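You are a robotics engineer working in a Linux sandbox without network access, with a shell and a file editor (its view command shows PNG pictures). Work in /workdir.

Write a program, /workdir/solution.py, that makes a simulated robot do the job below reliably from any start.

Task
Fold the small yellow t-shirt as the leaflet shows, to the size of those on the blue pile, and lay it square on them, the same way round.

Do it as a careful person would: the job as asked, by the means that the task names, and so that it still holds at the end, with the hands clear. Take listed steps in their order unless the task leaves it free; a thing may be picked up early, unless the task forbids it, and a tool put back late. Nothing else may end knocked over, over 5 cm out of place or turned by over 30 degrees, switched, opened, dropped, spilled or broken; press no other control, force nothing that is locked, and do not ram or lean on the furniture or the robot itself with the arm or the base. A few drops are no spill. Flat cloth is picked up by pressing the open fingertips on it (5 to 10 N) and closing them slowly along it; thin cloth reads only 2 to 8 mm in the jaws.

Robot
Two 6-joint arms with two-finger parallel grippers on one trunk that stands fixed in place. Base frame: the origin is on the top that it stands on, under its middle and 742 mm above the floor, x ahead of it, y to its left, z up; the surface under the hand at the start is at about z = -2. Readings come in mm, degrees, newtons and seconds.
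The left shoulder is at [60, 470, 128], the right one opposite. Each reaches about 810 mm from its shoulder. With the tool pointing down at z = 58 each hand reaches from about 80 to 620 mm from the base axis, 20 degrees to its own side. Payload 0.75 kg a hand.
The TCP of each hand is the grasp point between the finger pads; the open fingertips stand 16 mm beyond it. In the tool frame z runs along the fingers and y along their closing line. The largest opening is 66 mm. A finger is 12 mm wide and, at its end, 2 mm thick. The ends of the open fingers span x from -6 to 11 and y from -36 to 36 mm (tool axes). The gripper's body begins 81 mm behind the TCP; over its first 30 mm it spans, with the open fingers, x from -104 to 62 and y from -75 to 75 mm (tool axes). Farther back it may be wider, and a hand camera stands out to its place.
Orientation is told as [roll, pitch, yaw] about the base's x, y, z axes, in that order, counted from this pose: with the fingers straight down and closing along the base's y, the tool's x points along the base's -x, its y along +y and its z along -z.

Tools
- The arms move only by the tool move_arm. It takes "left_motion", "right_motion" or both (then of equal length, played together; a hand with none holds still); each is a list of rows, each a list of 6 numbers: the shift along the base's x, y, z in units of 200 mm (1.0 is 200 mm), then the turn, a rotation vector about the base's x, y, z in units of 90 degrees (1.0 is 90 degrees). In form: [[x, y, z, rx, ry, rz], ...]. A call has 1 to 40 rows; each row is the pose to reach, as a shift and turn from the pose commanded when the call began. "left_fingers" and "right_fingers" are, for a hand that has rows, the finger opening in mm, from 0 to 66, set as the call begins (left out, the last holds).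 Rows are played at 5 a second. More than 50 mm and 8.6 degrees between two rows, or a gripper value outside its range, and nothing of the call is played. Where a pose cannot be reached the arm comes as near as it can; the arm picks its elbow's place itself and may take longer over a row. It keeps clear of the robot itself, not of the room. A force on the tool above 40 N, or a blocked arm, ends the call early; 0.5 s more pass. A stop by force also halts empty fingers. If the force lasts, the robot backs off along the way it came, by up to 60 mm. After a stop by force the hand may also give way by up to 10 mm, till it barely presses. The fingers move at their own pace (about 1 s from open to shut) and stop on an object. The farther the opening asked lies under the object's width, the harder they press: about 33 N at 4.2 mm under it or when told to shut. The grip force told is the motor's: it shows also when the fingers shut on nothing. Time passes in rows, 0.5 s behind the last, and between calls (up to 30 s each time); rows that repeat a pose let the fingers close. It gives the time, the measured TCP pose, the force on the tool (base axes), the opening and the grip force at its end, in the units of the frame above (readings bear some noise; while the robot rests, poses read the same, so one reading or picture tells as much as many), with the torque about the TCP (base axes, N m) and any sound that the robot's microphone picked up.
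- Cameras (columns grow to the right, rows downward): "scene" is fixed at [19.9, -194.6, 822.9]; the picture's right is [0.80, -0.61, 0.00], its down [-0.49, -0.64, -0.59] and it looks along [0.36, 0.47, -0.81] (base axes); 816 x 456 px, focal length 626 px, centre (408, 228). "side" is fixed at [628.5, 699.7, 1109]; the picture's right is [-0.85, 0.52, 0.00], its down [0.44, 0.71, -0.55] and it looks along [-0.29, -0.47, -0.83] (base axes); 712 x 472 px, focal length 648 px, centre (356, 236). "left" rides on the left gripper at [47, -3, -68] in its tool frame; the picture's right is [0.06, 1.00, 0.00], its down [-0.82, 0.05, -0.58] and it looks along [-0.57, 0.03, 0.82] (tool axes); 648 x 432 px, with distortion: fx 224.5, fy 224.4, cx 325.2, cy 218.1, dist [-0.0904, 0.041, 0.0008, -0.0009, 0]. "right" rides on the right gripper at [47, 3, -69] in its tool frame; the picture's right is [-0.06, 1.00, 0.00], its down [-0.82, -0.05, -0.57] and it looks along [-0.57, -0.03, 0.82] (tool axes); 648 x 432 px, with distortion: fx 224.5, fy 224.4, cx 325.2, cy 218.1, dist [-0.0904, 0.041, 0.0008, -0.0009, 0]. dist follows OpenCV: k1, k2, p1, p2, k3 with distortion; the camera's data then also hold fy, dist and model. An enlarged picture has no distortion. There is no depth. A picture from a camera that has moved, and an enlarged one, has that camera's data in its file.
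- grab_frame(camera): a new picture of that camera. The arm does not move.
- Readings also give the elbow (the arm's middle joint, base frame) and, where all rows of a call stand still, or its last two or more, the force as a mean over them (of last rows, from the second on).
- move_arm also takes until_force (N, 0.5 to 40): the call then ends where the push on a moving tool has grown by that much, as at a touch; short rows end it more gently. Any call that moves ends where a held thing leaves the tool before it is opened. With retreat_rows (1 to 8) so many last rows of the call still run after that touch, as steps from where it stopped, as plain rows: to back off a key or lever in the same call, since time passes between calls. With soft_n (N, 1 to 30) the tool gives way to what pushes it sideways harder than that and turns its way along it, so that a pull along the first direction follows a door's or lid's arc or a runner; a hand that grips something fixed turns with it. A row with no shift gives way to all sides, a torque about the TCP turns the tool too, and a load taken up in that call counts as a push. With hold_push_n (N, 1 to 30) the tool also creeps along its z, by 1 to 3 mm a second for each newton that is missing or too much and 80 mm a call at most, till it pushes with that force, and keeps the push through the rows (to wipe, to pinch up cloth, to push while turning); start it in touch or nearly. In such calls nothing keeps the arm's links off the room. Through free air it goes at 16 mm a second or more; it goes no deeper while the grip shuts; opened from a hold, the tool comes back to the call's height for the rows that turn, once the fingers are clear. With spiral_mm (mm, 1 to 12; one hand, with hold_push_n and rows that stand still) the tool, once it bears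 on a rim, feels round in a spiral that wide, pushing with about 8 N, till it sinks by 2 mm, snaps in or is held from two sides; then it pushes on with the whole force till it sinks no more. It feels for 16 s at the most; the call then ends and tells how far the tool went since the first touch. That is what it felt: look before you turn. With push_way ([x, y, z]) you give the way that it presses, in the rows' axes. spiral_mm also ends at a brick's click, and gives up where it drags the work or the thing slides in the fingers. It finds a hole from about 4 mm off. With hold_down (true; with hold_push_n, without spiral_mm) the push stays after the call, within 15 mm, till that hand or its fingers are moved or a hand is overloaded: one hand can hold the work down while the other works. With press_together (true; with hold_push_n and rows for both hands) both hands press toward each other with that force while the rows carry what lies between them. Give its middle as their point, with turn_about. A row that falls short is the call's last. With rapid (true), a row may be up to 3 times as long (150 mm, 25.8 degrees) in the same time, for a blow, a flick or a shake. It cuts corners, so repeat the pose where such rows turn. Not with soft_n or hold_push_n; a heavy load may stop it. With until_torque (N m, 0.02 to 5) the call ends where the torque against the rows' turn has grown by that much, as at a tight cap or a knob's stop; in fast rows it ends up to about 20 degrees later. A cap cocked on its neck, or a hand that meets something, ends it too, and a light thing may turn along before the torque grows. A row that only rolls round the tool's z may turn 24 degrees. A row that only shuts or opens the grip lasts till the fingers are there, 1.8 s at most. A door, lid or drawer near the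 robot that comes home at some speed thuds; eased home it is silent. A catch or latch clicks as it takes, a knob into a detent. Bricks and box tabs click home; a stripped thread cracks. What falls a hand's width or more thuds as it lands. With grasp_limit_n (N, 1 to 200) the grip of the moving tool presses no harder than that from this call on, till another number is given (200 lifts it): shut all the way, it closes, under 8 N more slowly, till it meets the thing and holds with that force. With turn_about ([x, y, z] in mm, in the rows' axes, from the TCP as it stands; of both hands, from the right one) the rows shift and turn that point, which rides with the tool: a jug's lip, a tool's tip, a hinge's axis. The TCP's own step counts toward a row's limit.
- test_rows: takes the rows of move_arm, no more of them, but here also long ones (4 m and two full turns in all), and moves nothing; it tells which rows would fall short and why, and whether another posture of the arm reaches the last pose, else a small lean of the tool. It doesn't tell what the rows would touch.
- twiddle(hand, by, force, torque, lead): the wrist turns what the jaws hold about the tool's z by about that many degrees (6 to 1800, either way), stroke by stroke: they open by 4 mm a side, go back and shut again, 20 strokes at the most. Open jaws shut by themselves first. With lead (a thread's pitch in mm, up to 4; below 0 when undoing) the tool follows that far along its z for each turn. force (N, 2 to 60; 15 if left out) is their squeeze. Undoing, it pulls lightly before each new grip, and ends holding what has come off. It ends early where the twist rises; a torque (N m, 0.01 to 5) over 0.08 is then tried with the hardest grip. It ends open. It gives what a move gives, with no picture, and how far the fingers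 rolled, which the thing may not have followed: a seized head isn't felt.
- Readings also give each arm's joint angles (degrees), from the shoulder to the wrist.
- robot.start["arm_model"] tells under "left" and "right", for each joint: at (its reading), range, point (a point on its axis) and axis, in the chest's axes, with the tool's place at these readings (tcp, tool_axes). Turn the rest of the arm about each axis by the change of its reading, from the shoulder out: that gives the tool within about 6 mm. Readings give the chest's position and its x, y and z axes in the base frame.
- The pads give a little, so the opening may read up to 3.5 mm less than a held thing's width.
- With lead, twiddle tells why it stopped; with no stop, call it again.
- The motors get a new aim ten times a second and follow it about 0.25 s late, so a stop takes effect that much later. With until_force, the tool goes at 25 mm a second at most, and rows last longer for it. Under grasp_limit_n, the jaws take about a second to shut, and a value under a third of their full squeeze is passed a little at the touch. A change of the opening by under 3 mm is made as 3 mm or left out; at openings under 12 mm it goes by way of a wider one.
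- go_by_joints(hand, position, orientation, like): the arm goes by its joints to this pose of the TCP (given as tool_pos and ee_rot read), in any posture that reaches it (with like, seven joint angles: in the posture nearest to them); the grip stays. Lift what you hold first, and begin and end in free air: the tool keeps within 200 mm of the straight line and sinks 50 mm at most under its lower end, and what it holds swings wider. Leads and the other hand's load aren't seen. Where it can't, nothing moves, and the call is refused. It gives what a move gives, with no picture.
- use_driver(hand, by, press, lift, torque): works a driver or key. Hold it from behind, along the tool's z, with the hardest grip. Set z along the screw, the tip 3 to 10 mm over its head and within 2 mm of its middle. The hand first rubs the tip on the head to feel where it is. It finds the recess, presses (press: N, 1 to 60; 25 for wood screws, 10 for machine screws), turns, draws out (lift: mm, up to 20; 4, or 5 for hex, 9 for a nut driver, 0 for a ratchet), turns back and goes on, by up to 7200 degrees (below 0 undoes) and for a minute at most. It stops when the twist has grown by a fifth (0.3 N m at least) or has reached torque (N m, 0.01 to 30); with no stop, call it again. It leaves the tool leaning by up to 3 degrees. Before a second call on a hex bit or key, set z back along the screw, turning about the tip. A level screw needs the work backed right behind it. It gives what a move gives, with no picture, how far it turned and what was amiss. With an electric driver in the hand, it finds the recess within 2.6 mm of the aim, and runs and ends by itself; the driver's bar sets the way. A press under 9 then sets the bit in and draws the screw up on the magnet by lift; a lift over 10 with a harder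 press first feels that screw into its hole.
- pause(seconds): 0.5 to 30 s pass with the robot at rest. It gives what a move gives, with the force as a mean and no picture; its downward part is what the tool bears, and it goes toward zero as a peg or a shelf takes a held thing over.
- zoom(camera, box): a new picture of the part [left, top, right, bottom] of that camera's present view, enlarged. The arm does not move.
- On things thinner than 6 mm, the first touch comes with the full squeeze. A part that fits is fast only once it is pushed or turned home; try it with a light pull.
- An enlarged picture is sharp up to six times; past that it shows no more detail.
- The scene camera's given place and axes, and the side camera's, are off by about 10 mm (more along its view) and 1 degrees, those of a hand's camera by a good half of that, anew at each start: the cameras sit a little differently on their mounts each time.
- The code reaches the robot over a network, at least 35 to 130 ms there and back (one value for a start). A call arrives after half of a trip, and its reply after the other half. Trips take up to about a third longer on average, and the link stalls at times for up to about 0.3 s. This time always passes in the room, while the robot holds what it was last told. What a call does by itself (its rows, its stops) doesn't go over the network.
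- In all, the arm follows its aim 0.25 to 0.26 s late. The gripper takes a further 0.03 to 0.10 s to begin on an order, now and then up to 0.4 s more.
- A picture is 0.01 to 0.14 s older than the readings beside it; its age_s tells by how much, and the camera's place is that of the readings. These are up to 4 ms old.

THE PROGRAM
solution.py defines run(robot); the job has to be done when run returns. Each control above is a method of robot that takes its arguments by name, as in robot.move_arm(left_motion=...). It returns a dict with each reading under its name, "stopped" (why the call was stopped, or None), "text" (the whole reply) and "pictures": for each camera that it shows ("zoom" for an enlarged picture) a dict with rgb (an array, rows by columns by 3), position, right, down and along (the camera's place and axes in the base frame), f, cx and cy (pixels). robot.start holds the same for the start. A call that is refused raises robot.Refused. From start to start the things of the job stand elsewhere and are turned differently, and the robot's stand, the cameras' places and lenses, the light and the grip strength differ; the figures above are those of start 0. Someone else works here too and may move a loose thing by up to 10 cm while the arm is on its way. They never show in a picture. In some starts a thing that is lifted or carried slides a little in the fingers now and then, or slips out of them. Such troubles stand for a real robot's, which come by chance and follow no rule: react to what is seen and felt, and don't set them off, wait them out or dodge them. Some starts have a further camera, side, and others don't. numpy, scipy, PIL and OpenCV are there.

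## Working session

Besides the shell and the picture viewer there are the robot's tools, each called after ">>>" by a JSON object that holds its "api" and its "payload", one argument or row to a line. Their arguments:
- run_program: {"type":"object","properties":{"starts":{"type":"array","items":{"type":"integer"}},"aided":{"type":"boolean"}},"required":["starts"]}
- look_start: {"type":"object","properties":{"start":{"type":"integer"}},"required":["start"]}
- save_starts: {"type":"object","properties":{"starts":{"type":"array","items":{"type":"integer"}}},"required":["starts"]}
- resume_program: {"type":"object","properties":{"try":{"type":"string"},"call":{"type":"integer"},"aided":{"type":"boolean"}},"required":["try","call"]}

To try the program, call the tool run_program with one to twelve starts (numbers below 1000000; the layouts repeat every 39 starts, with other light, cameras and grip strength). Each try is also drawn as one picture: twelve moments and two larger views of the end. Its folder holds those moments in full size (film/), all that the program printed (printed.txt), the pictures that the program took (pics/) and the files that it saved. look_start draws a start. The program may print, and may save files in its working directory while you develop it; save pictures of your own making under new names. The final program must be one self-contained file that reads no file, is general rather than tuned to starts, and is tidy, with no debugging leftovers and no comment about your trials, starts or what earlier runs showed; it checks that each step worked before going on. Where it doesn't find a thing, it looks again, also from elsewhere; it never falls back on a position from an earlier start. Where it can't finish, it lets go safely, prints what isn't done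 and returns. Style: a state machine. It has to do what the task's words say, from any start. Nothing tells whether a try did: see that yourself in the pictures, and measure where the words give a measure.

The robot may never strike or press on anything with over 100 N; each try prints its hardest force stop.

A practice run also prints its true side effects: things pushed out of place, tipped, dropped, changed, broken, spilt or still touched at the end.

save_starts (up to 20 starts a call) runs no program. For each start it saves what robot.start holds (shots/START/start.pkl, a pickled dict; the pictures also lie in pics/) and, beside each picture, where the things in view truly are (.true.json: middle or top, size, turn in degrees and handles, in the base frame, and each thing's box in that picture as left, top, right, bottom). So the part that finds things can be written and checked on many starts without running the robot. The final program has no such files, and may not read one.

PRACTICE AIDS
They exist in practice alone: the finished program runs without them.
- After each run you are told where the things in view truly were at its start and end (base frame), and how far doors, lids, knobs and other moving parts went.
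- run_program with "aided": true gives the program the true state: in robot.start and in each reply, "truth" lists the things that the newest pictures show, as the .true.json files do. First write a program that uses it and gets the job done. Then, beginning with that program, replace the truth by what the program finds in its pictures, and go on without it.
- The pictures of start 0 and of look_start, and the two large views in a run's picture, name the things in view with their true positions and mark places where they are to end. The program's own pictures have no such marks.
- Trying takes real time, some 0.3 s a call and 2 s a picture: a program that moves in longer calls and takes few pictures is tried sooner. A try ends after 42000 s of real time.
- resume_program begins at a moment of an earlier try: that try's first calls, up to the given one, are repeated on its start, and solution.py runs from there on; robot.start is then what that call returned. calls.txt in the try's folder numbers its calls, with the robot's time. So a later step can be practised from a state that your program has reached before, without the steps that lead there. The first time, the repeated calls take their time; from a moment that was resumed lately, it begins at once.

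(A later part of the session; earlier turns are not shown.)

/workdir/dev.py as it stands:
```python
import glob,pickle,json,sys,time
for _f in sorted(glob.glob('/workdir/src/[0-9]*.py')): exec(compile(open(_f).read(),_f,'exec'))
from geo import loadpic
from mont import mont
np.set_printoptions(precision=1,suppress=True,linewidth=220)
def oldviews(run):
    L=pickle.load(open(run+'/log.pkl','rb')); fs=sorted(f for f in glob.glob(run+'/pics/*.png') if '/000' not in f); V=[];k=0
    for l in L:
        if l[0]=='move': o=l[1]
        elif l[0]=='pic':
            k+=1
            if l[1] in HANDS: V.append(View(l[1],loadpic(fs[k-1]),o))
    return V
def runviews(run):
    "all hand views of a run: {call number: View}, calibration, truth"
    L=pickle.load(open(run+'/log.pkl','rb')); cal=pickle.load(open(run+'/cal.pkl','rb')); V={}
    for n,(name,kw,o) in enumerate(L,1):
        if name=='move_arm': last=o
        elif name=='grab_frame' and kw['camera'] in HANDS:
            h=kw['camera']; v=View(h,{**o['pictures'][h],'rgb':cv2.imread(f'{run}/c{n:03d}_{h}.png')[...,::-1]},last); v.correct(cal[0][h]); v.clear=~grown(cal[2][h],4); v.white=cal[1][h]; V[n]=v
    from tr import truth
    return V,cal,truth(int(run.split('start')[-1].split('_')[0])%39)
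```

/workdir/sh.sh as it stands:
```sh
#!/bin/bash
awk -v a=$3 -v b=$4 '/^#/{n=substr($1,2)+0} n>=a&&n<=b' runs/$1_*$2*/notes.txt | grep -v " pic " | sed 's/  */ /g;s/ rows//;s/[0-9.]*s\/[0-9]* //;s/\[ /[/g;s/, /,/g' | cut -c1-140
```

```bash
cd /workdir && sed -n 245,305p src/80_job.py; cat src/10_head.py src/50_arms.py src/45_plan.py
```

```text
            clear &= unit(view.position - at_height(MAP.xy, z))[..., 2] > 0.62
            mask, seen = mask & (is_yellow(image) | ~clear), seen | clear
        if self.leaflet:
            u, v = np.moveaxis(self.leaflet.local(MAP.xy), -1, 0)
            mask &= (u < 70) | (abs(v) > 1.3 * CARD_HALF_WIDTH)
        return grown(ndimage.binary_fill_holes(grown(largest_part(grown(mask & seen, -1)), 7)), -6), seen

    def print_shows(self, below=np.inf):
        """Whether the print on the chest shows, no farther from the hem than this."""
        inner = grown(self.sight.cloth.mask, -4) & (self.hem.local(MAP.xy)[..., 0] < below)
        foreign = ~is_yellow(self.sight.image) & (self.sight.image[..., 2] > 0.22)
        return grown(inner & foreign, -1).sum() > 25

    def assess(self):
        """Looks at how the shirt lies and chooses the step that opens it further."""
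        self.rounds += 1
        if self.rounds > MOST_ROUNDS:
            return self.finish
        self.undone, self.folded = "the shirt is not spread out", []
        cloth = self.look()
        self.hem, likeness = find_hem(cloth)
        if likeness < 0.77 or cloth.area < 85000:
            return self.spread_by_ends if self.far_pairs() else self.string_out
        length = self.hem.local(cloth.rim)[:, 0].max()
        if self.print_shows(length - 40):
            return self.turn_over
        if self.lies_flat():
            return self.fold_side
        facing = self.hem.along @ self.places["flat"][0].frame.along > 0.2
        return self.lay_by_hem if facing and self.last_lay is not FLAT else self.spread_by_sleeves

    def lies_flat(self):
        cloth = self.sight.cloth
        u, v = self.hem.local(cloth.rim).T
        shoulders = cloth.depth(self.hem.place(both_sides(along_polyline(HALF_BODY[1:], 15))))
        return (u.max() > SHIRT_LENGTH - 15 and shoulders.min() > -25 and min(v.max(), -v.min()) > HALF_HEM + 22)

    def on_cloth(self, hand, grasp, strict=1.0, lean=(0.0, 0.0), thickness=0.0):
        """The stop at which the hand pinches there, on whatever the cloth lies on."""
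        z = self.hands.level[hand]
        for box in [self.planner.things["pile"], *(box for box in ROBOT_PARTS if box.half[2] < 20)]:
            if box_distance(box, at_height(grasp.point, box.middle[2])) < 8:
                z = box.middle[2] + box.half[2]
        return Stop(at_height(grasp.point, z + thickness), grasp.ridge, strict, True, lean)

    def pinch(self, paths, opening):
        cloth = self.sight.cloth
        nearest = {hand: cloth.rim[norm(cloth.rim - forward(hand, path[0])[0][:2]).argmin()]
                   for hand, path in paths.items()}
        return self.hands.pinch(paths, opening, {hand: cloth.inward(point)[0] for hand, point in nearest.items()})

    def corner(self, tip):
        inward = self.sight.cloth.inward(tip)[0]
        return Grasp(tip + 14 * inward, bearing(inward))

    def crowded(self, point):
        return min(200.0, 5 * max(0.0, 22 - ROOM.sample(np.minimum(self.room.tall, self.room.low), point)))

    def sleeve_tips(self):
        """The outermost corners of the sleeves, by the hand on whose side they lie."""
        cloth, hem = self.sight.cloth, self.hem
"""Folds the yellow t-shirt as the leaflet shows and lays it on the blue pile.

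Lengths are in mm and in the base frame, angles in radians unless a name says otherwise.
A pose is a pair (point between the fingertips, tool axes as columns).
"""
import itertools
from collections import namedtuple

import cv2
import numpy as np
from scipy import ndimage
from scipy.optimize import least_squares
from scipy.spatial.transform import Rotation
from scipy.stats import theilslopes

HANDS = ("left", "right")
OTHER = {"left": "right", "right": "left"}
SIDE = {"left": 1.0, "right": -1.0}
UP = np.array([0.0, 0.0, 1.0])
DEG = np.pi / 180


# ---------------------------------------------------------------- small geometry

def norm(v):
    return np.linalg.norm(v, axis=-1)


def unit(v):
    v = np.asarray(v, float)
    return v / (norm(v)[..., None] + 1e-12)


def heading(angle):
    return np.array([np.cos(angle), np.sin(angle)])


def bearing(v):
    return np.arctan2(v[1], v[0])


def normal(v):
    return np.array([-v[1], v[0]])


def wrap(angle):
    return (angle + np.pi) % (2 * np.pi) - np.pi


def at_height(xy, z):
    xy = np.asarray(xy, float)[..., :2]
    return np.concatenate([xy, np.broadcast_to(z, xy.shape[:-1])[..., None]], -1)


def turn(vector):
    return Rotation.from_rotvec(vector).as_matrix()


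def turn_between(first, second):
    return Rotation.from_matrix(second @ np.swapaxes(first, -1, -2)).as_rotvec()


# ---------------------------------------------------------------- moving the arms

def in_rows(paths, step, swing):
    """Poses along the hands' joint paths of equal length, no farther apart than step and swing."""
    rows = {hand: [] for hand in paths}
    for k in range(1, max(map(len, paths.values()))):
        for count in itertools.count(2):
            parts = {hand: forward(hand, np.linspace(path[k - 1], path[k], count))
                     for hand, path in paths.items()}
            if all(norm(np.diff(points, axis=0)).max() <= step
                   and norm(turn_between(axes[:-1], axes[1:])).max() <= swing
                   for points, axes in parts.values()):
                break
        for hand, (points, axes) in parts.items():
            rows[hand] += zip(points[1:], axes[1:])
    return rows


class Arms:
    """Moves the hands to true poses, allowing for the offsets of the joints' readings."""

    def __init__(self, robot):
        self.robot, self.reply = robot, robot.start
        self.errors = {hand: np.zeros(len(ERROR_SPREAD)) for hand in HANDS}
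        self.command = {hand: read_pose(self.reply, hand) for hand in HANDS}

    def joints(self, hand):
        return inverse(hand, *self.command[hand]) + self.errors[hand][:6]

    def aim(self, hand):
        return forward(hand, self.joints(hand))

    def pose(self, hand):
        return forward(hand, inverse(hand, *read_pose(self.reply, hand)) + self.errors[hand][:6])

    def force(self, hand):
        return np.array(self.reply[hand + "_ft_force"])

    def opening(self, hand):
        return self.reply[hand + "_gripper_width"]

    def play(self, paths, fingers=None, step=45.0, **options):
        """Plays a joint path for each hand named; returns None, or why it ended early."""
        rapid = step > 48
        paths = {hand: np.array([self.joints(hand), *path]) - self.errors[hand][:6]
                 for hand, path in paths.items()}
        rows = in_rows(paths, step, (20 if rapid else 8.3) * DEG)
        if rapid:
            options["rapid"] = True
        for hand in rows:
            width = fingers.get(hand) if isinstance(fingers, dict) else fingers
            if width is not None:
                options[hand + "_fingers"] = float(width)
        for begin in range(0, max(map(len, rows.values())), 40):
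            for hand, path in rows.items():
                point, axes = self.command[hand]
                options[hand + "_motion"] = [
                    np.r_[(p - point - TCP_TO_TIP * (a - axes)[:, 2]) / 200,
                          turn_between(axes, a) / (90 * DEG)].tolist()
                    for p, a in path[begin:begin + 40]]
            self.reply = self.robot.move_arm(**options)
            fault = self.reply["stopped"]
            for hand, path in rows.items():
                wanted, reached = path[:begin + 40][-1], read_pose(self.reply, hand)
                short = hand + " hand out of reach" in self.reply["text"]
                self.command[hand] = reached if short or self.reply["stopped"] else wanted
                if short and norm(reached[0] - wanted[0]) > 30:
                    fault = fault or "the %s hand cannot reach there" % hand
            if fault:
                return fault
        return None

    def pressed(self, hand, depth):
        """After the hand has crept to a force: its command lies about this far beyond where it stands."""
        point, axes = self.command[hand]
        beyond = (point - read_pose(self.reply, hand)[0]) @ axes[:, 2]
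        self.command[hand] = point + (depth - beyond) * axes[:, 2], axes

    def view(self, hand):
        view = View(hand, self.robot.grab_frame(camera=hand)["pictures"][hand], self.reply)
        view.correct(self.errors[hand])
        return view



# ---------------------------------------------------------------- planning the hands' ways

class Trouble(Exception):
    """A step did not go as planned."""


class NoWay(Trouble):
    """The arms cannot do this without leaving their reach or touching something."""


Box = namedtuple("Box", "middle axes half")
ROBOT_PARTS = [Box(np.array([0, 0, 40.0]), spin(2, angle), (48, 22, 50))
               for angle in np.arange(4) * np.pi / 4]
ROBOT_PARTS += [Box(np.array([-307, 0, 403.0]), spin(1, -0.29), (232, 36, 400))]
ROBOT_PARTS += [Box(np.array([0, 472 * side, 0]), np.eye(3), (160, 110, 18)) for side in (1, -1)]
ROBOT_PARTS += [Box(np.array([0, 472 * side, 0]), np.eye(3), (135, 72, 160)) for side in (1, -1)]

# A stop on a hand's way: the fingertips' place, the yaw wanted there (up to half turns), how much
# that yaw matters, whether both fingertips have to be level, the lean wanted (a level vector) and
# how much that matters.
Stop = namedtuple("Stop", "point yaw strict level lean firm", defaults=(1.0, False, (0.0, 0.0), 0.6))

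TURNS, LEANS, LEAN_WAYS = np.array(
    [(yaw * DEG, lean * DEG, way) for yaw in range(0, 360, 15)
     for lean in (0, 10, 20, 28, 36, 44, 54, 66, 80, 95) for way in range(6 if lean else 1)]).T


def box_distance(box, points):
    outside = abs((points - box.middle) @ box.axes) - box.half
    return norm(np.maximum(outside, 0)) + np.minimum(outside.max(-1), 0)


def joint_room(q):
    """How far the joints are from their limits, and the elbow from sticking out over the robot's side."""
    elbow_in = 0.2 + np.sin(q[..., 1]) * abs(np.sin(q[..., 0]))
    return np.minimum(np.minimum(q - JOINT_LOW, JOINT_HIGH - q).min(-1), elbow_in)


def crowding(gap):
    return np.maximum(0, 1 - gap / 22) ** 2 + 50 * (gap < 2)


class Planner:
    """Chooses the tools' axes along the fingertips' ways, clear of the room and of each other."""

    def __init__(self):
        self.table, self.things = 0.0, {}

    def clearance(self, hand, balls):
        balls, radii = balls[..., :-4, :], RADII[:-4]
        soft = balls[..., 2] - self.table + 8
        hard = np.full(soft.shape, np.inf)
        low, high = balls.reshape(-1, 3).min(0), balls.reshape(-1, 3).max(0)
        for name, box in [*enumerate(ROBOT_PARTS), *self.things.items()]:
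            if box_distance(box, (low + high) / 2) > norm(high - low) / 2 + 70:
                continue
            if name == "pile":
                soft = np.minimum(soft, box_distance(box, balls))
            else:
                hard = np.minimum(hard, box_distance(box, balls))
        soft[..., :2] += 25
        return (np.minimum(soft, hard) - radii).min(-1)

    def choices(self, hand, stop, opening, most=220):
        """The joints, balls, costs and half turns of the best postures at a stop."""
        yaw, outward = stop.yaw + TURNS, azimuth(hand, stop.point)
        toward = np.choose(LEAN_WAYS.astype(int), 
                           [yaw, yaw + np.pi, outward, outward + 0.7, outward - 0.7, bearing(stop.lean)])
        axes = tool_axes(yaw, LEANS, toward)
        q = inverse(hand, stop.point, axes)
        room = joint_room(q)
        if stop.level:
            above = inverse(hand, stop.point + 50 * UP, axes)
            usable = (LEAN_WAYS < 2) & (LEANS < 45 * DEG) & (abs(above - q).max(-1) < 0.8)
            room = np.where(usable, np.minimum(room, joint_room(above)), -1)
        cost = (stop.strict * (wrap(2 * TURNS) / 2) ** 2 + stop.firm * norm((LEANS * heading(toward)).T - stop.lean) ** 2
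                + np.maximum(0, 1 - room / 0.12) ** 2 + 0.03 * q[:, 3] ** 2)
        best = np.flatnonzero(room > 0)
        best = best[np.argsort(cost[best])[:2 * most]]
        if len(best) == 0:
            raise NoWay("out of the %s hand's reach" % hand)
        balls = body(hand, q[best], opening)
        cost = cost[best] + crowding(self.clearance(hand, balls))
        kept = np.argsort(cost)[:most]
        return q[best[kept]], balls[kept], cost[kept], np.cos(TURNS[best[kept]] + 0.01) < 0

    @staticmethod
    def cheapest(choices, others, start):
        """The cost, joints and balls of the smoothest cheap chain through the choices."""
        total, before, trail = np.zeros(1), None if start is None else start[None], []
        for k, (q, balls, cost, half_turn) in enumerate(choices):
            if others is not None:
                cost = cost + crowding(gap_between(balls, others[k]))
            change = total[None] + (0 if before is None else ((q[:, None] - before) ** 2).sum(-1) ** 1.5)
            if k:
                change = change + 4 * (half_turn[:, None] != choices[k - 1][3])
            trail.append(np.broadcast_to(change.argmin(1), len(q)))
            total, before = cost + change.min(1), q
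        picks = [total.argmin()]
        for back in trail[:0:-1]:
            picks.insert(0, back[picks[0]])
        return total.min(), *(np.array([c[part][k] for c, k in zip(choices, picks)]) for part in (0, 1))

    def plan(self, ways, starts, standing, opening=40.0):
        """Joint paths through the stops of one or both hands, and their cost for each stop.

        starts holds the joints of hands that go on from where they are; standing those of a hand at rest.
        """
        choices = {hand: [self.choices(hand, stop, opening) for stop in way] for hand, way in ways.items()}
        best = (np.inf, None)
        for first in ways:
            second, count = OTHER[first], len(ways[first])
            others = [body(second, standing[second], OPEN)] * count if second in standing else None
            paths, costs = {}, {}
            for hand in [first, second, first] if second in ways else [first]:
                costs[hand], paths[hand], others = self.cheapest(choices[hand], others, starts.get(hand))
            best = min(best, (sum(costs.values()), paths), key=lambda found: found[0])
        if best[0] > 50 + count or count > 1 and self.gaps(
                {**{hand: np.array([q] * count) for hand, q in standing.items()}, **best[1]}, opening, 0).min() < -9:
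            raise NoWay("no room for the hands")
        return best[1], best[0] / count

    def gaps(self, paths, opening, sag):
        """The least gaps along the paths: between the arms, and between each arm and the room."""
        balls = {hand: body(hand, np.linspace(path[:-1], path[1:], 10), opening) for hand, path in paths.items()}
        return np.array([gap_between(*balls.values()).min()]
                        + [self.clearance(hand, balls[hand] - sag * UP).min() for hand in HANDS])

    def free_way(self, start, end):
        """Joint paths for both hands from start to end on which they touch nothing."""
        def gaps(paths):
            return self.gaps(paths, OPEN, 25)

        def raised(q):
            return np.r_[q[0], max(q[1] - 0.35, -1.0), q[2:]]

        def drawn_in(q):
            return np.r_[q[0], -0.6, 1.7, q[3:]]

        def swung_ahead(q):
            return raised(np.r_[0.6 * q[0], q[1:]])

        def detours(a, b):
            if a is b:
                return [[a] * 4]
            return [np.linspace(a, b, 4), [a, raised(a), raised(b), b], [a, a, a, b], [a, b, b, b],
                    [a, drawn_in(a), drawn_in(b), b], [a, swung_ahead(a), swung_ahead(b), b]]

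        wanted = np.minimum(14, np.minimum(*(gaps({hand: np.array([q[hand]] * 2) for hand in HANDS})
                                             for q in (start, end))) - 3)
        options = sorted(itertools.product(*(enumerate(detours(start[hand], end[hand])) for hand in HANDS)),
                         key=lambda pair: pair[0][0] + pair[1][0])
        for pair in options:
            paths = {hand: np.array(path) for hand, (_, path) in zip(HANDS, pair)}
            if (gaps(paths) >= wanted).all():
                return paths
        raise NoWay("no free way")
```

```bash
cd /workdir && ./sh.sh 015 1050 52 82; ls runs/015_start1050 | head -80; cat exp/devjob.py exp/devtail.py
```

```text
#52 1 l:[242 68 1] F[-0.9 1.8 9.3] w24.0/0 
#53 1 r:[233 -55 4] F[1.2 0.2 8.4] w24.3/0 
#54 8 l:[348 63 2] F[-4.2 2.9 4.5] w24.3/0 r:[336 -58 4] F[-5.2 -2.7 11.3] w24.3/0 
#55 2 l:[348 67 37] F[0.8 0.8 -1.9] w24.6/0 r:[337 -68 35] F[3.6 3.3 -1.4] w24.6/0 
NOTE carry_to_pile
#56 9 l:[278 427 265] F[2.1 -1. 1.1] w65.6/0 r:[188 -271 347] F[2. 2.9 2.3] w65.9/0 
#58 6 l:[230 235 365] F[-1.8 2.1 -2.4] w65.6/0 r:[214 -170 365] F[-1.4 -2.8 -2.2] w65.9/0 
 truth own [[190,51,21],[160,-10,-3],[309,32,12],[227,-4,14]] neck [178.0,-9.0,-3.0] open 0.26 top 43.0 {}
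#61 10 l:[201 89 46] F[0.8 -0.4 0.7] w55.6/0 r:[159 -52 52] F[0.5 0.4 1. ] w55.9/0 
#62 4 l:[204 80 5] F[0.2 0.8 2. ] w55.6/0 r:[170 -44 9] F[-0.7 0. 1. ] w55.9/0 
#63 1 l:[203 80 1] F[-0.3 0.7 2.8] w55.6/0 r:[170 -44 5] F[-0.8 -0.3 2.1] w55.9/0 
#64 1 l:[204 79 -1] F[0. 0.1 5.2] w55.6/0 r:[170 -44 5] F[-2.1 -2.1 11.1] w56.2/0 
#65 1 l:[205 77 -2] F[1. -1. 6.7] w35.4/0 r:[167 -45 2] F[-5.5 -6.6 16.4] w36.7/2 
#66 1 l:[205 77 -1] F[1.5 -2. 9.9] w17.0/3 r:[168 -43 0] F[-2.6 -0.8 8.3] w15.4/1 
#67 1 l:[204 77 -2] F[0.1 -1.3 8.9] w3.5/33 r:[173 -42 0] F[0.7 0.5 7.5] w3.8/33 
#68 8 l:[225 85 106] F[0.2 -2.9 -3.4] w3.2/34 r:[209 -56 106] F[-0.4 2. -0.9] w3.5/33 
 truth own [[201,63,120],[195,-32,111],[280,53,18],[207,8,59]] neck [170.0,29.0,32.0] open 0.23 top 132.0 {}
#72 16 l:[84 -185 258] F[-1.2 1.7 -1.4] w3.2/33 r:[79 -319 272] F[-0.7 3.9 1.4] w3.5/33 
 truth own [[67,-190,280],[63,-295,268],[99,-224,149],[75,-267,184]] neck [75.0,-152.0,163.0] open 0.14 top 295.0 {}
#76 24 l:[273 -197 41] F[0.6 -3.1 2.6] w3.0/33 r:[267 -334 54] F[-2.5 0. 2. ] w3.5/34 
#77 1 l:[283 -200 42] F[-3. 6.2 0. ] w3.0/33 r:[283 -329 52] F[-2.8 -0.6 -0.6] w3.5/33 
#78 1 l:[285 -200 43] F[-3.9 6.9 0.7] w40.0/0 r:[283 -329 51] F[-0.4 -0.9 0.8] w39.4/0 
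#79 3 l:[282 -183 46] F[0.1 -0.3 -0.9] w40.0/0 r:[288 -329 107] F[0.8 1. -1.7] w39.4/0 
NOTE check_pile
BLOCK packet [386.9 -4.7] 173.7 [225.3 183.8 3.3 9.7]
#80 11 l:[280 424 265] F[2.4 0.3 0.6] w65.9/0 r:[189 -272 337] F[0.6 0. -1.1] w65.6/0 
 truth own [[299,-217,64],[284,-300,60],[164,-207,55],[183,-263,56]] neck [185.0,-130.0,31.0] open 0.32 top 88.0 {}
BLOCK laid [-4.5 42.9] -12.8 [257.2 191.7 13.2 20.7]
BLOCK pile [87.9 -257.7] -2.7 [217.3 177.7 6.7 6.4]
c002_left.png
c003_right.png
c005_left.png
c006_right.png
c019_left.png
c020_right.png
c022_left.png
c023_right.png
c034_left.png
c035_right.png
c037_left.png
c038_right.png
c057_right.png
c059_left.png
c060_right.png
c069_scene.png
c070_left.png
c071_right.png
c073_scene.png
c074_left.png
c075_right.png
c081_right.png
cal.pkl
calls.txt
film
film.png
log.pkl
notes.txt
o006.pkl
o006.png
o023.pkl
o023.png
o038.pkl
o038.png
o060.pkl
o060.png
o081.pkl
o081.png
pics
printed.txt
solution.py

class DevLog(Dev):
    def show(s,im):
        n=s.robot.n; cv2.imwrite(f'o{n:03d}.png',np.uint8(np.clip(im[::-1,::-1,::-1]*210,0,255))[30:470,40:-60]); keep(f'o{n:03d}',(s.robot.shirt(),np.float16(im)))
    def look(s,*a):
        c=Dev.look(s,*a); s.show(s.sight.image); return c
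    def choose_places(s):
        Dev.choose_places(s); note('places',{k:(v[0].frame.origin,round(v[0].frame.angle/DEG),round(v[0].cost,1)) for k,v in s.places.items()},'level',s.hands.level,'pile',s.pile.frame.place((s.pile.length/2,0)),round(s.pile.frame.angle/DEG),np.array([*s.pile[1:],s.pile_top]),'leaflet',s.leaflet and (s.leaflet.origin,round(s.leaflet.angle/DEG)))
        keep('cal',(s.arms.errors,s.hands.white,s.hands.fingers,None))
    def assess(s):
        n=Dev.assess(s); h,l=find_hem(s.sight.cloth); note('ROUND',s.rounds,'area',int(s.sight.cloth.area),'like',round(l,2),'len',h and h.local(s.sight.cloth.rim).max(0),'print',h and s.print_shows(),'->',n.__name__); return n
    def recover(s,state,t):
        note('TROUBLE',state.__name__,t,_tb.format_exc().split('\n')[3:-2:2] if isinstance(t,NoWay) else ''); return Dev.recover(s,state,t)
def run(robot): DevLog(robot).run()

# ======== development only
import pickle as _pk, time as _tm, os as _os, sys as _sys, traceback as _tb
np.set_printoptions(precision=1,suppress=True,linewidth=220)
START=int(_os.getcwd().split('start')[-1].split('_')[0]) if 'start' in _os.getcwd() else 0
_LOG=[]
def note(*a):
    with open('notes.txt','a') as f: print(*a,file=f)
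def keep(name,obj): _pk.dump(obj,open(name+'.pkl','wb'))
class Proxy:
    def __init__(s,r): s.r=r; s.start=r.start; s.Refused=r.Refused; s.t0=_tm.time(); s.truth=r.start.get('truth',[]); s.n=0
    def __getattr__(s,name):
        def call(**kw):
            o=getattr(s.r,name)(**kw); s.n+=1
            pics=o.get('pictures') or {}
            for c,p in pics.items(): cv2.imwrite(f'c{s.n:03d}_{c}.png',np.ascontiguousarray(p['rgb'][...,::-1]),[cv2.IMWRITE_PNG_COMPRESSION,1])
            _LOG.append((name,kw,{**o,'pictures':{c:{k:v for k,v in p.items() if k!='rgb'} for c,p in pics.items()}}))
            if o.get('truth'): s.truth=o['truth']
            if name=='move_arm':
                hs=[h for h in HANDS if h+'_motion' in kw]
                note(f"#{s.n} {o['time']:.1f}s/{_tm.time()-s.t0:.0f} rows {len(kw[hs[0]+'_motion'])}",*[f"{h[0]}:{read_pose(o,h)[0].round().astype(int)} F{np.array(o[h+'_ft_force'])} w{o[h+'_gripper_width']}/{o[h+'_finger_force']:.0f}" for h in hs],(o['stopped'] or '')[:70])
                for l in o['text'].split('\n'):
                    if not any(k in l for k in('left_','right_','chest','time:','joints allow','stopped in')): note('   !!',l)
            elif pics: note(f'#{s.n} pic',*pics)
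            return o
        return call
    def shirt(s):
        for t in s.truth:
            if 'yellow' in t['name']:
                note('  truth own',np.int_(t['own_corners']).tolist(),'neck',t['neck'],'open',t['lies_open'],'top',t['top_z'],{k:v for k,v in t.items() if k not in('own_corners','neck','lies_open','top_z','name','centre','corners','box')}); return t
_run=run
def run(robot):
    p=Proxy(robot)
    try: _run(p)
    except Exception: note(_tb.format_exc()); print(_tb.format_exc()[-90:])
    finally: keep('log',_LOG)
```

```bash
cd /workdir && python3 - <<'E'
import cv2,numpy as np
d='runs/015_start1050/'
ims=[cv2.imread(d+n) for n in ['c059_left.png','c060_right.png','c070_left.png','c071_right.png']]
a=np.vstack([np.hstack(ims[:2]),np.hstack(ims[2:])])
s=[cv2.imread(d+n) for n in ['c069_scene.png','c073_scene.png']]
s=np.hstack([cv2.resize(x,(648,int(648*x.shape[0]/x.shape[1]))) for x in s])
cv2.imwrite('v/a.png',np.vstack([a,s]))
E
```

```text
(no output)
```

View /workdir/v/a.png

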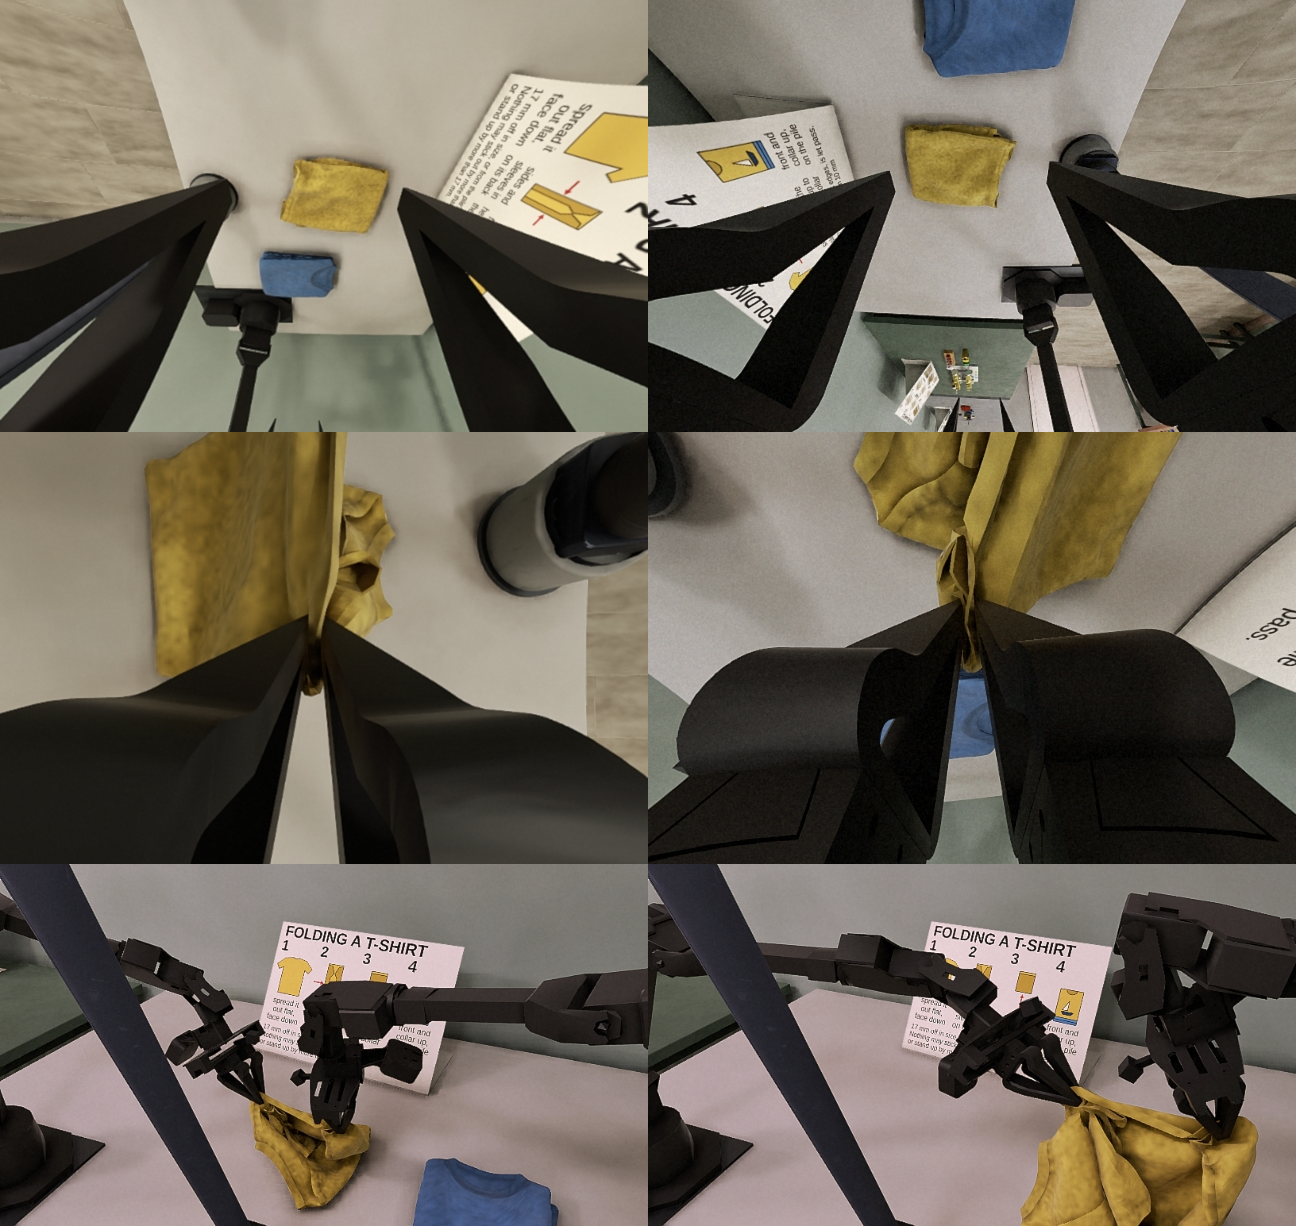

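```bash
cd /workdir && sed -n '148,153p;186,192p' runs/015_start1050/calls.txt | cut -c1-120; ./sh.sh 015 1050 36 50; G=1 T=1 W=540 O=v/a.png python3 crop.py 015 2 600 1050/38,60
```

```text
148 209.9 s move_arm
149 210.1 s grab_frame
150 210.2 s grab_frame
151 213.0 s move_arm
152 213.1 s grab_frame
153 213.3 s grab_frame
186 267.4 s move_arm
187 267.5 s grab_frame
188 267.7 s grab_frame
189 271.9 s move_arm
190 273.3 s move_arm
191 274.1 s move_arm
192 275.0 s move_arm
#36 3 l:[315 460 368] F[2.8 0.2 2.8] w65.9/0 r:[310 -379 369] F[3. 0.1 2.3] w65.9/0 
 truth own [[463,7,5],[485,-31,5],[196,39,16],[116,-1,23]] neck [70.0,-7.0,-3.0] open 0.49 top 31.0 {}
NOTE fold_hem
#39 13 l:[468 53 36] F[0. -0.2 1. ] w31.9/0 r:[478 -76 44] F[0.5 0.8 1.3] w31.9/0 
#40 4 l:[472 49 -5] F[-0.1 1.3 5.6] w31.9/0 r:[483 -71 1] F[-0.3 0.4 1.3] w31.9/0 
#41 1 r:[484 -70 -1] F[0.2 0.7 4.7] w32.1/0 
#42 1 l:[473 48 -5] F[-3.2 1.8 9. ] w32.1/0 r:[485 -70 -2] F[1.8 0.2 12.8] w32.1/1 
#43 1 l:[472 48 -5] F[3.8 -5.3 8.1] w3.0/4 r:[480 -68 -1] F[4. 5.6 6.5] w3.2/33 
#44 22 l:[108 78 43] F[0.3 0.6 0.5] w1.9/33 r:[87 -50 47] F[0.6 0. 1. ] w3.0/33 
#45 1 l:[112 77 26] F[0.1 1.9 0.4] w1.9/33 r:[89 -49 30] F[0.9 -1.5 0.4] w3.0/33 
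#46 1 l:[113 76 26] F[1.4 1.8 0.8] w21.9/0 r:[90 -49 28] F[-0.7 -2.5 0.3] w22.1/0 
#47 3 l:[114 77 76] F[-0.2 -0.9 -1.1] w21.9/0 r:[89 -50 78] F[0.2 0.3 -1.3] w22.1/0 
BLOCK strip [492. -11.5] 176.4 [425. 171.7 8.6 9.6]
NOTE draw_clear
NOTE slide [284.3 1.4] 176 to [394.1 -5.4] 176
#48 18 l:[236 71 50] F[-0.2 -0.4 0.5] w25.1/0 r:[227 -64 53] F[0. 1.3 0.4] w25.1/0 
#49 4 l:[242 69 6] F[-0.7 -1.9 1.7] w21.9/0 r:[233 -57 10] F[0.1 0.1 1.2] w22.1/0 
#50 1 l:[242 70 3] F[-0.3 2. 2.6] w24.3/0 r:[233 -57 7] F[-0.2 0.5 3.2] w22.1/1 
```

View /workdir/v/a.png

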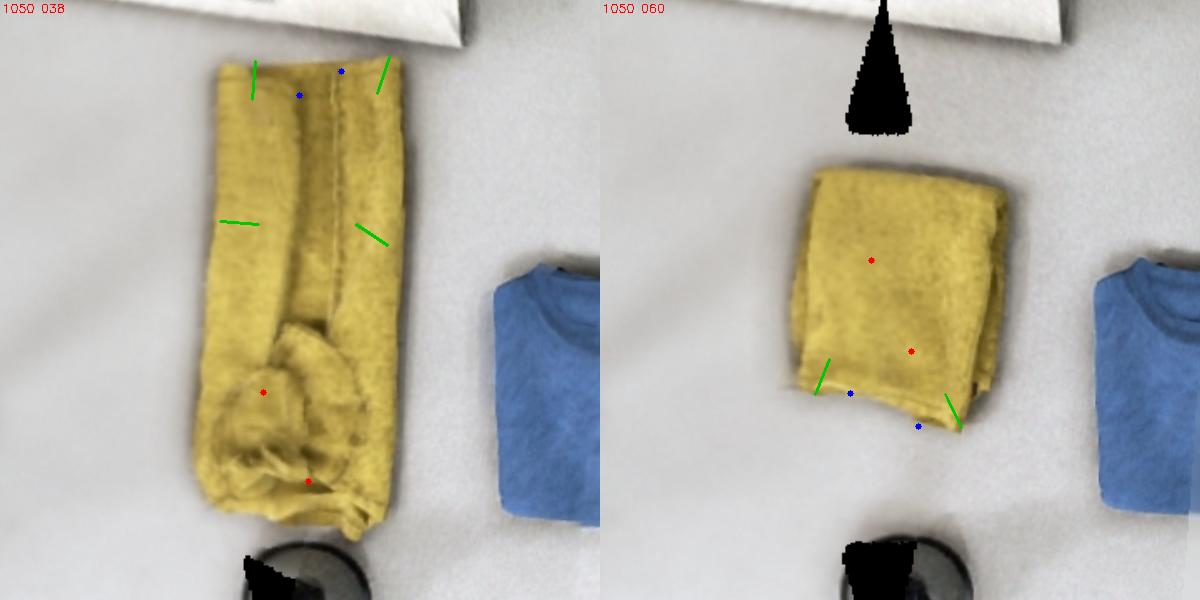

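```bash
cd /workdir && cat src/60_cloth.py | sed -n 1,125p; G=1 T=1 W=600 O=v/a.png python3 crop.py 015 2 700 1050/6,23
```

```text
# ---------------------------------------------------------------- the shirt's shape

# The flat shirt in its own frame: u runs from the hem to the collar, v across from the middle.
HALF_HEM, SHIRT_LENGTH = 155.0, 420.0
HALF_BODY = np.array([(0, HALF_HEM), (360, HALF_HEM), (SHIRT_LENGTH, 45)])
SLEEVE = np.array([(245, HALF_HEM), (220, 205), (300, 250), (360, HALF_HEM)])
CUFF = np.array([266.0, 214.0])


class Frame:
    """A place and a direction on the table."""

    def __init__(self, origin, angle):
        self.origin, self.angle = np.array(origin, float), angle
        self.along, self.across = heading(angle), normal(heading(angle))

    def place(self, local):
        return self.origin + np.asarray(local, float) @ [self.along, self.across]

    def local(self, xy):
        return (np.asarray(xy)[..., :2] - self.origin) @ np.transpose([self.along, self.across])


def along_polyline(corners, step):
    corners = np.asarray(corners, float)
    return np.concatenate([np.linspace(a, b, 1 + int(norm(a - b) / step), endpoint=False)
                           for a, b in zip(corners, corners[1:])])


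class Outline:
    """What a thing covers of the table."""

    def __init__(self, grid, mask):
        self.grid, self.mask = grid, mask
        self.points = grid.xy[mask]
        self.area = len(self.points) * grid.cell ** 2
        inside, outside = (cv2.distanceTransform(np.uint8(part), cv2.DIST_L2, 5) for part in (mask, ~mask))
        self.field = cv2.GaussianBlur(inside - outside - (mask - 0.5), (0, 0), 1) * grid.cell
        contour = max(cv2.findContours(np.uint8(mask), cv2.RETR_EXTERNAL, cv2.CHAIN_APPROX_NONE)[0], key=len)
        self.rim = grid.place(contour[:, 0])
        self.bends = grid.place(cv2.approxPolyDP(contour, 7 / grid.cell, True)[:, 0])

    def core(self):
        return np.average(self.points, 0, self.field[self.mask] ** 4)

    def depth(self, xy):
        """How far inside the outline these places lie."""
        return self.grid.sample(self.field, xy)

    def inward(self, tip, reach=40):
        """The way into the cloth from a place on its rim, and the share of the cloth around that place."""
        near = self.points[norm(self.points - tip) < reach]
        return unit(near.mean(0) - tip), len(near) * self.grid.cell ** 2 / (np.pi * reach ** 2)

    def farthest(self, way, around, reach):
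        near = self.rim[norm(self.rim - around) < max(reach, norm(self.rim - around).min() + 5)]
        return near[np.argmax(near @ way)]

    def inside(self, near, inset):
        """The place this far inside the rim, where the rim is nearest."""
        edge = self.rim[norm(self.rim - near).argmin()]
        return edge + inset * self.inward(edge, 20)[0]

    def tips(self):
        """The outline's corners, each with the share of cloth around it."""
        shares = [self.inward(bend)[1] for bend in self.bends]
        return [(bend, share) for bend, share in zip(self.bends, shares) if share < 0.43]

    def fit(self, frame, rim, stiffness=10.0):
        """Moves the frame so that these points of its own, a little sheared or widened, lie on the rim.

        Gives the frame and the points' depths.
        """
        def misfit(x):
            bent = rim + np.outer(rim[:, 1], x[3:]) / HALF_HEM
            return np.r_[self.depth(Frame(frame.origin + x[:2], frame.angle + x[2] / 200).place(bent)),
                         np.tile(x[3:], 20) * stiffness / 10]
        x = least_squares(misfit, np.zeros(5), loss="cauchy", f_scale=3, max_nfev=30).x
        return Frame(frame.origin + x[:2], frame.angle + x[2] / 200), misfit(x)[:len(rim)]


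def find_hem(cloth):
    """The frame of the straight end that looks most like the hem, and how well it does (0 to 1)."""
    sides = [along_polyline([(5, side * HALF_HEM), (125, side * HALF_HEM)], 10) for side in (1, -1)]
    end = along_polyline([(0, 5 - HALF_HEM), (0, HALF_HEM)], 10)
    best = (None, 0.0)
    for (a, _), (b, _) in itertools.permutations(cloth.tips(), 2):
        frame = Frame((a + b) / 2, bearing(normal(b - a)))
        if not 250 < norm(a - b) < 345 or cloth.depth(frame.place((80, 0))) < 30:
            continue
        frame, depths = cloth.fit(frame, np.concatenate([*sides, end]), 1.0)
        parts = np.split(np.exp(-(depths / 10) ** 2), [len(sides[0]), 2 * len(sides[0])])
        u, v = frame.local(cloth.rim).T
        beyond = np.maximum(-u, abs(v) - HALF_HEM)[u < 125].max(initial=0)
        likeness = np.prod([part.mean() for part in parts]) ** (1 / 3) * np.exp(-(beyond / 55) ** 4)
        best = max(best, (frame, likeness), key=lambda found: found[1])
    return best


# A folded thing: the frame at the middle of its square end, its size, and how far its outline is off square.
Block = namedtuple("Block", "frame length width bulge dent")


def fit_block(outline, angle):
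    """Measures a folded shirt whose collar points about that way."""
    frame = Frame(outline.points.mean(0), angle)
    for _ in range(4):
        u, v = frame.local(outline.rim).T
        band = (u > u.min() + 25) & (u < u.max() - 45) & (abs(v) > 40)
        sides = [band & (v * sign > 0) for sign in (1, -1)]
        if min(side.sum() for side in sides) < 10:
            raise Trouble("it has no straight sides")
        slope = np.mean([theilslopes(v[side][::3], u[side][::3])[0] for side in sides])
        frame = Frame(frame.origin, frame.angle + slope)
    left, right = (np.median(v[side]) for side in sides)
    foot = (u < 0) & (v < left - 20) & (v > right + 20)
    if not foot.any():
        raise Trouble("it has no straight end")
    end = np.median(u[foot])
    beyond = np.maximum.reduce([v - left, right - v, end - u])
    return Block(Frame(frame.place((end, (left + right) / 2)), frame.angle), u.max() - end, left - right,
                 beyond.max(), -beyond[band | foot].min())
```

View /workdir/v/a.png

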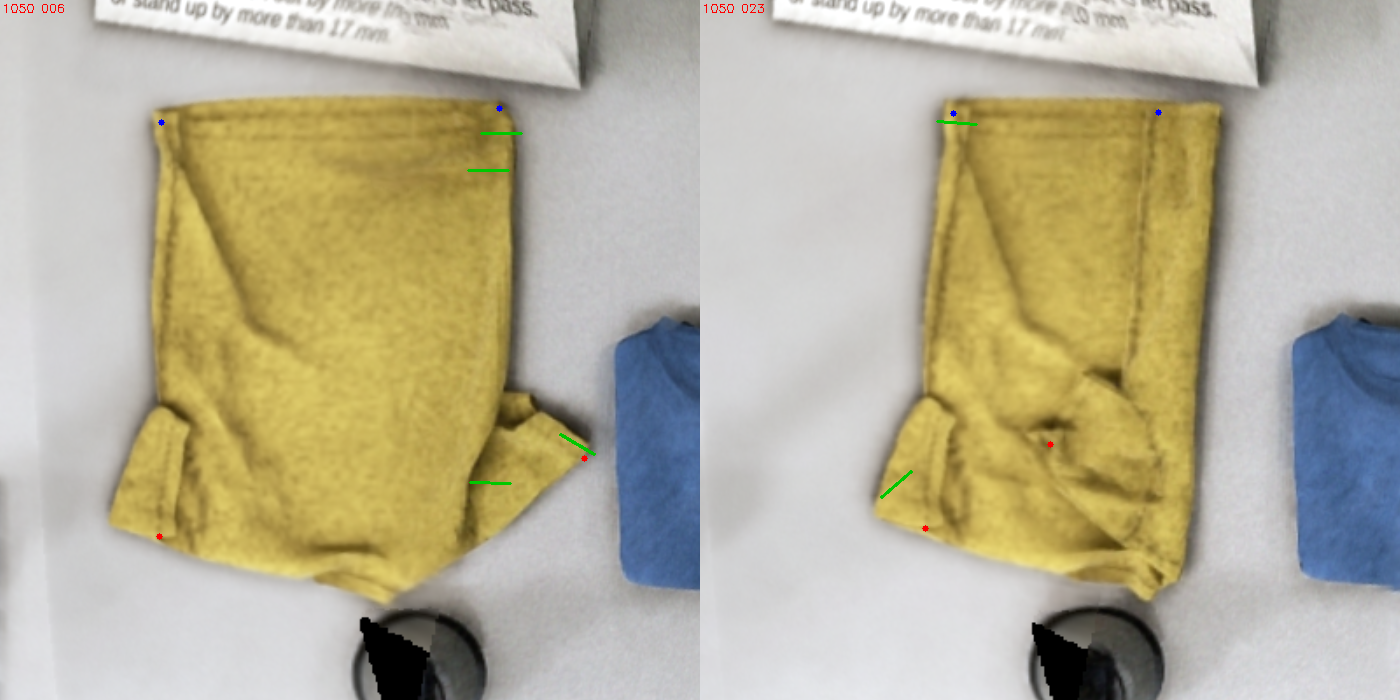

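```bash
cd /workdir && cat summ.py crop.py | head -70; python3 summ.py 014 | cut -c1-330
```

```text
import sys,glob,re
for d in sorted(glob.glob(f'runs/{sys.argv[1]}_*')):
    if len(sys.argv)>2 and d.split('start')[-1] not in sys.argv[2:]: continue
    out=[]; n=''
    for l in open(d+'/notes.txt'):
        if l[0]=='#': n=l.split()[0][1:]
        if l.startswith('ROUND'):
            w=l.split(); out.append(f"{int(w[3])//1000}k/{w[5]}{'P' if 'True' in l else ''}>{w[-1][:3].upper() if w[-1].startswith('fold') else w[-1][:3]}")
        elif l.startswith('TROUBLE'): out.append(f'[{n} '+l[8:].split('[')[0].strip()[:62]+']')
        elif l.startswith(('BLOCK','Trace','NOTE')): out.append('\n    '+n+' '+l.strip()[:150])
    print(d.split('start')[-1],*out)
# crop.py run cols size start/oNNN ... : views cropped about the shirt, 500 mm wide unless W=
import sys,cv2,numpy as np,glob,pickle,os
exec(open('dev.py').read())
run,cols,px=sys.argv[1],int(sys.argv[2]),int(sys.argv[3]); ims=[]; Wd=float(os.environ.get('W',540))
for f in sys.argv[4:]:
  s,ns=f.split('/'); fs=sorted(glob.glob(f'runs/{run}_*{s}*/o*.pkl'))
  if '-' in ns: a,b=map(int,ns.split('-')); fs=[g for g in fs if a<=int(g[-7:-4])<=b]
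  elif ns=='last': fs=fs[-1:]
  else: fs=[g for g in fs if int(g[-7:-4]) in map(int,ns.split(','))]
  for g in fs:
    t,im=pickle.load(open(g,'rb')); im=np.float32(im); m=largest_part(grown(is_yellow(im),-2)); P=MAP.xy[m]; c=(P.min(0)+P.max(0))/2
    G=Grid(c-Wd/2,c+Wd/2-1e-3,Wd/px); a=cv2.remap(im,np.float32(MAP.pixel(G.xy)),None,cv2.INTER_LINEAR); a=np.uint8(np.clip(a[...,::-1]*210,0,255)).copy()
    if t and os.environ.get('T'):
        for k,p in enumerate(t['own_corners']): cv2.circle(a,tuple(np.int_(G.pixel(p)).tolist()),3,[(255,0,0),(255,0,0),(0,0,255),(0,0,255)][k],-1)
    if os.environ.get('G'):
        L=pickle.load(open(os.path.dirname(g)+'/log.pkl','rb'))
        for nm,kw,o in L[int(g[-7:-4]):]:
            if nm=='grab_frame' and kw['camera'] in HANDS: break
            if 'hold_push_n' in kw:
                for h in HANDS:
                    if h+'_motion' in kw:
                        e=pickle.load(open(os.path.dirname(g)+'/cal.pkl','rb'))[0][h]; p,A=forward(h,inverse(h,*read_pose(o,h))+e[:6]); q=np.int_(G.pixel([p+17*A[:,1],p-17*A[:,1]])).tolist()
                        cv2.line(a,q[0],q[1],(0,200,0) if o[h+'_gripper_width']>.7 else (255,0,255),2)
    a=np.ascontiguousarray(a[::-1,::-1][:px,:px]); cv2.putText(a,s+' '+g[-7:-4],(2,12),0,.4,(0,0,255),1); ims.append(a)
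while len(ims)%cols: ims.append(ims[0]*0)
cv2.imwrite(os.environ.get('O','v/a.png'),np.vstack([np.hstack(ims[i:i+cols]) for i in range(0,len(ims),cols)]))
1170 30k/0.0P>str 38k/0.53>str 60k/0.0>spr 83k/0.0P>spr 64k/0.0>spr 49k/0.0>str 36k/0.38>str 54k/0.0>spr 87k/0.0>spr 93k/0.92>lay 109k/0.9>lay 47k/0.0>spr 47k/0.0>fin
1171 28k/0.0>str 43k/0.14>str 42k/0.0>spr 57k/0.18>spr 62k/0.53>spr 87k/0.62>spr 59k/0.11>str 53k/0.0>spr 96k/0.74>lay 109k/0.91>lay 107k/0.9>lay 115k/0.95>lay 115k/0.95>fin
1173 29k/0.0P>str 55k/0.0>spr 97k/0.32P>spr 94k/0.66>spr 81k/0.32>spr 93k/0.96>lay 133k/0.95>FOL 
    268 BLOCK strip [433.9 140.9] -160.9 [427.4 132.3   6.3   6.3] 
    291 BLOCK packet [217.7  54.8] -165.0 [191.2 150.3   5.4   4.7] 
    293 BLOCK laid [-16.8  -6.1] 2.6 [216.1 213.4  19.2  24.5] 
    293 BLOCK pile [ 206.2 -159.7] 14.3 [214.8 175.    4.5   5.4]
1174 29k/0.0P>str 38k/0.37>str 51k/0.0>spr 70k/0.52>spr 61k/0.47>str 54k/0.0>spr 76k/0.12>spr 92k/0.68>spr 75k/0.0>spr 93k/0.98>lay 130k/0.98>FOL [250 draw_nearer the pinch caught nothing] 92k/0.59>spr 92k/0.59>fin
1175 30k/0.0P>str 37k/0.0>str 41k/0.61>str 40k/0.34P>str 52k/0.0>spr 67k/0.04>spr 53k/0.34>spr 45k/0.0>spr 52k/0.26>spr 40k/0.0>str 62k/0.0>spr 90k/0.18>spr 90k/0.18>fin
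1176 28k/0.0>str 64k/0.0P>spr 63k/0.16>spr 45k/0.0>str 42k/0.0>spr 96k/0.0>spr 95k/0.85>lay 123k/0.91>FOL [197 draw_nearer the pinch caught nothing] 85k/0.63>spr 51k/0.3>spr 48k/0.0>str 59k/0.0>spr 59k/0.0>fin
1177 29k/0.0>str 59k/0.0P>spr 81k/0.0>spr 93k/0.94>lay 126k/0.97>lay 133k/0.92>FOL 
    200 BLOCK strip [434.  207.8] -164.4 [424.6 157.   10.1  32.4] 
    222 BLOCK packet [237.4 138.5] -167.4 [214.1 167.8  14.8  12.6] 
    224 BLOCK laid [-6.4 -3.2] 0.1 [249.4 237.8  15.2  27.5] 
    224 BLOCK pile [ -21.8 -212. ] 12.1 [216.6 178.2   5.7   6.2]
1181 30k/0.0>str 56k/0.0P>spr 54k/0.0>spr 69k/0.78>str 42k/0.0>spr 92k/0.04>spr 104k/0.96>lay 130k/0.9>FOL 
    207 BLOCK strip [501.3  49.2] -174.6 [438.2 138.1  19.1  17.9] 
    227 BLOCK packet [240.1  41.3] -168.8 [225.  152.3  21.1  37.5] 
    229 BLOCK laid [ 1.6 66.7] -35.7 [264.7 198.2  26.8  34.5] 
    229 BLOCK pile [  96.1 -279.3] 10.4 [218.5 179.1   5.    5.4]
1182 30k/0.0P>str 48k/0.0>spr 58k/0.0P>spr 97k/0.86>lay 136k/0.99>FOL 
    194 BLOCK strip [432.3 214.4] -159.1 [431.9 127.2   7.9  17.4] [223 carry_to_pile the pinch caught nothing] 26k/0.0>str 51k/0.12>spr 57k/0.0>spr 46k/0.0>str 65k/0.0P>spr 82k/0.69>spr 87k/0.37>spr 87k/0.37>fin
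1187 29k/0.0P>str 57k/0.0P>spr 59k/0.0>spr 41k/0.0>spr 35k/0.0>str 44k/0.12>str 56k/0.0>spr 79k/0.76>spr 80k/0.0>spr 51k/0.56>str 51k/0.0>spr 96k/0.81>lay 96k/0.81>fin
1193 28k/0.0>str 55k/0.0>spr 79k/0.01>spr 47k/0.0>spr 37k/0.0>spr 90k/0.95>lay 127k/0.95>FOL 
    229 BLOCK strip [452.7 122.3] -168.1 [410.9 130.8   9.3  23.8] 
    258 BLOCK packet [216.3  57.7] -169.0 [182.8 136.9  14.7   2.8] 
    260 BLOCK laid [-12.5 -20.4] 14.8 [239.8 180.1  22.8  27.4] 
    260 BLOCK pile [   4.2 -203.8] -17.8 [217.  177.    5.1   5.9]
1207 27k/0.0P>str 32k/0.0>str 52k/0.0P>spr 74k/0.62P>spr 69k/0.01>spr 54k/0.59>str 50k/0.0>spr 91k/0.72>lay 128k/0.92P>lay 100k/0.95>lay 107k/0.96>lay 104k/0.92>lay 104k/0.92>fin
```

```bash
cd /workdir && cat > looksel.py <<'E'
# looksel.py RUN cond  -> list of start/n for looks whose ROUND line satisfies cond (a=area,l=like,nx=next,pv=previous)
import sys,glob
out=[]
for d in sorted(glob.glob(f'runs/{sys.argv[1]}_*')):
    n='';pv=''
    for t in open(d+'/notes.txt'):
        if t[0]=='#': n=t.split()[0][1:]
        if t.startswith('ROUND'):
            w=t.split(); a=int(w[3])//1000; l=float(w[5]); nx=w[-1]; r=int(w[1])
            if eval(sys.argv[2]): out.append(d.split('start')[-1]+'/'+n)
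            pv=nx
print(*out)
E
G=1 T=1 W=600 O=v/a.png python3 crop.py 014 6 290 $(python3 looksel.py 014 "nx=='lay_by_hem' and pv!='lay_by_hem' or nx=='fold_side'")
```

```text
(no output)
```

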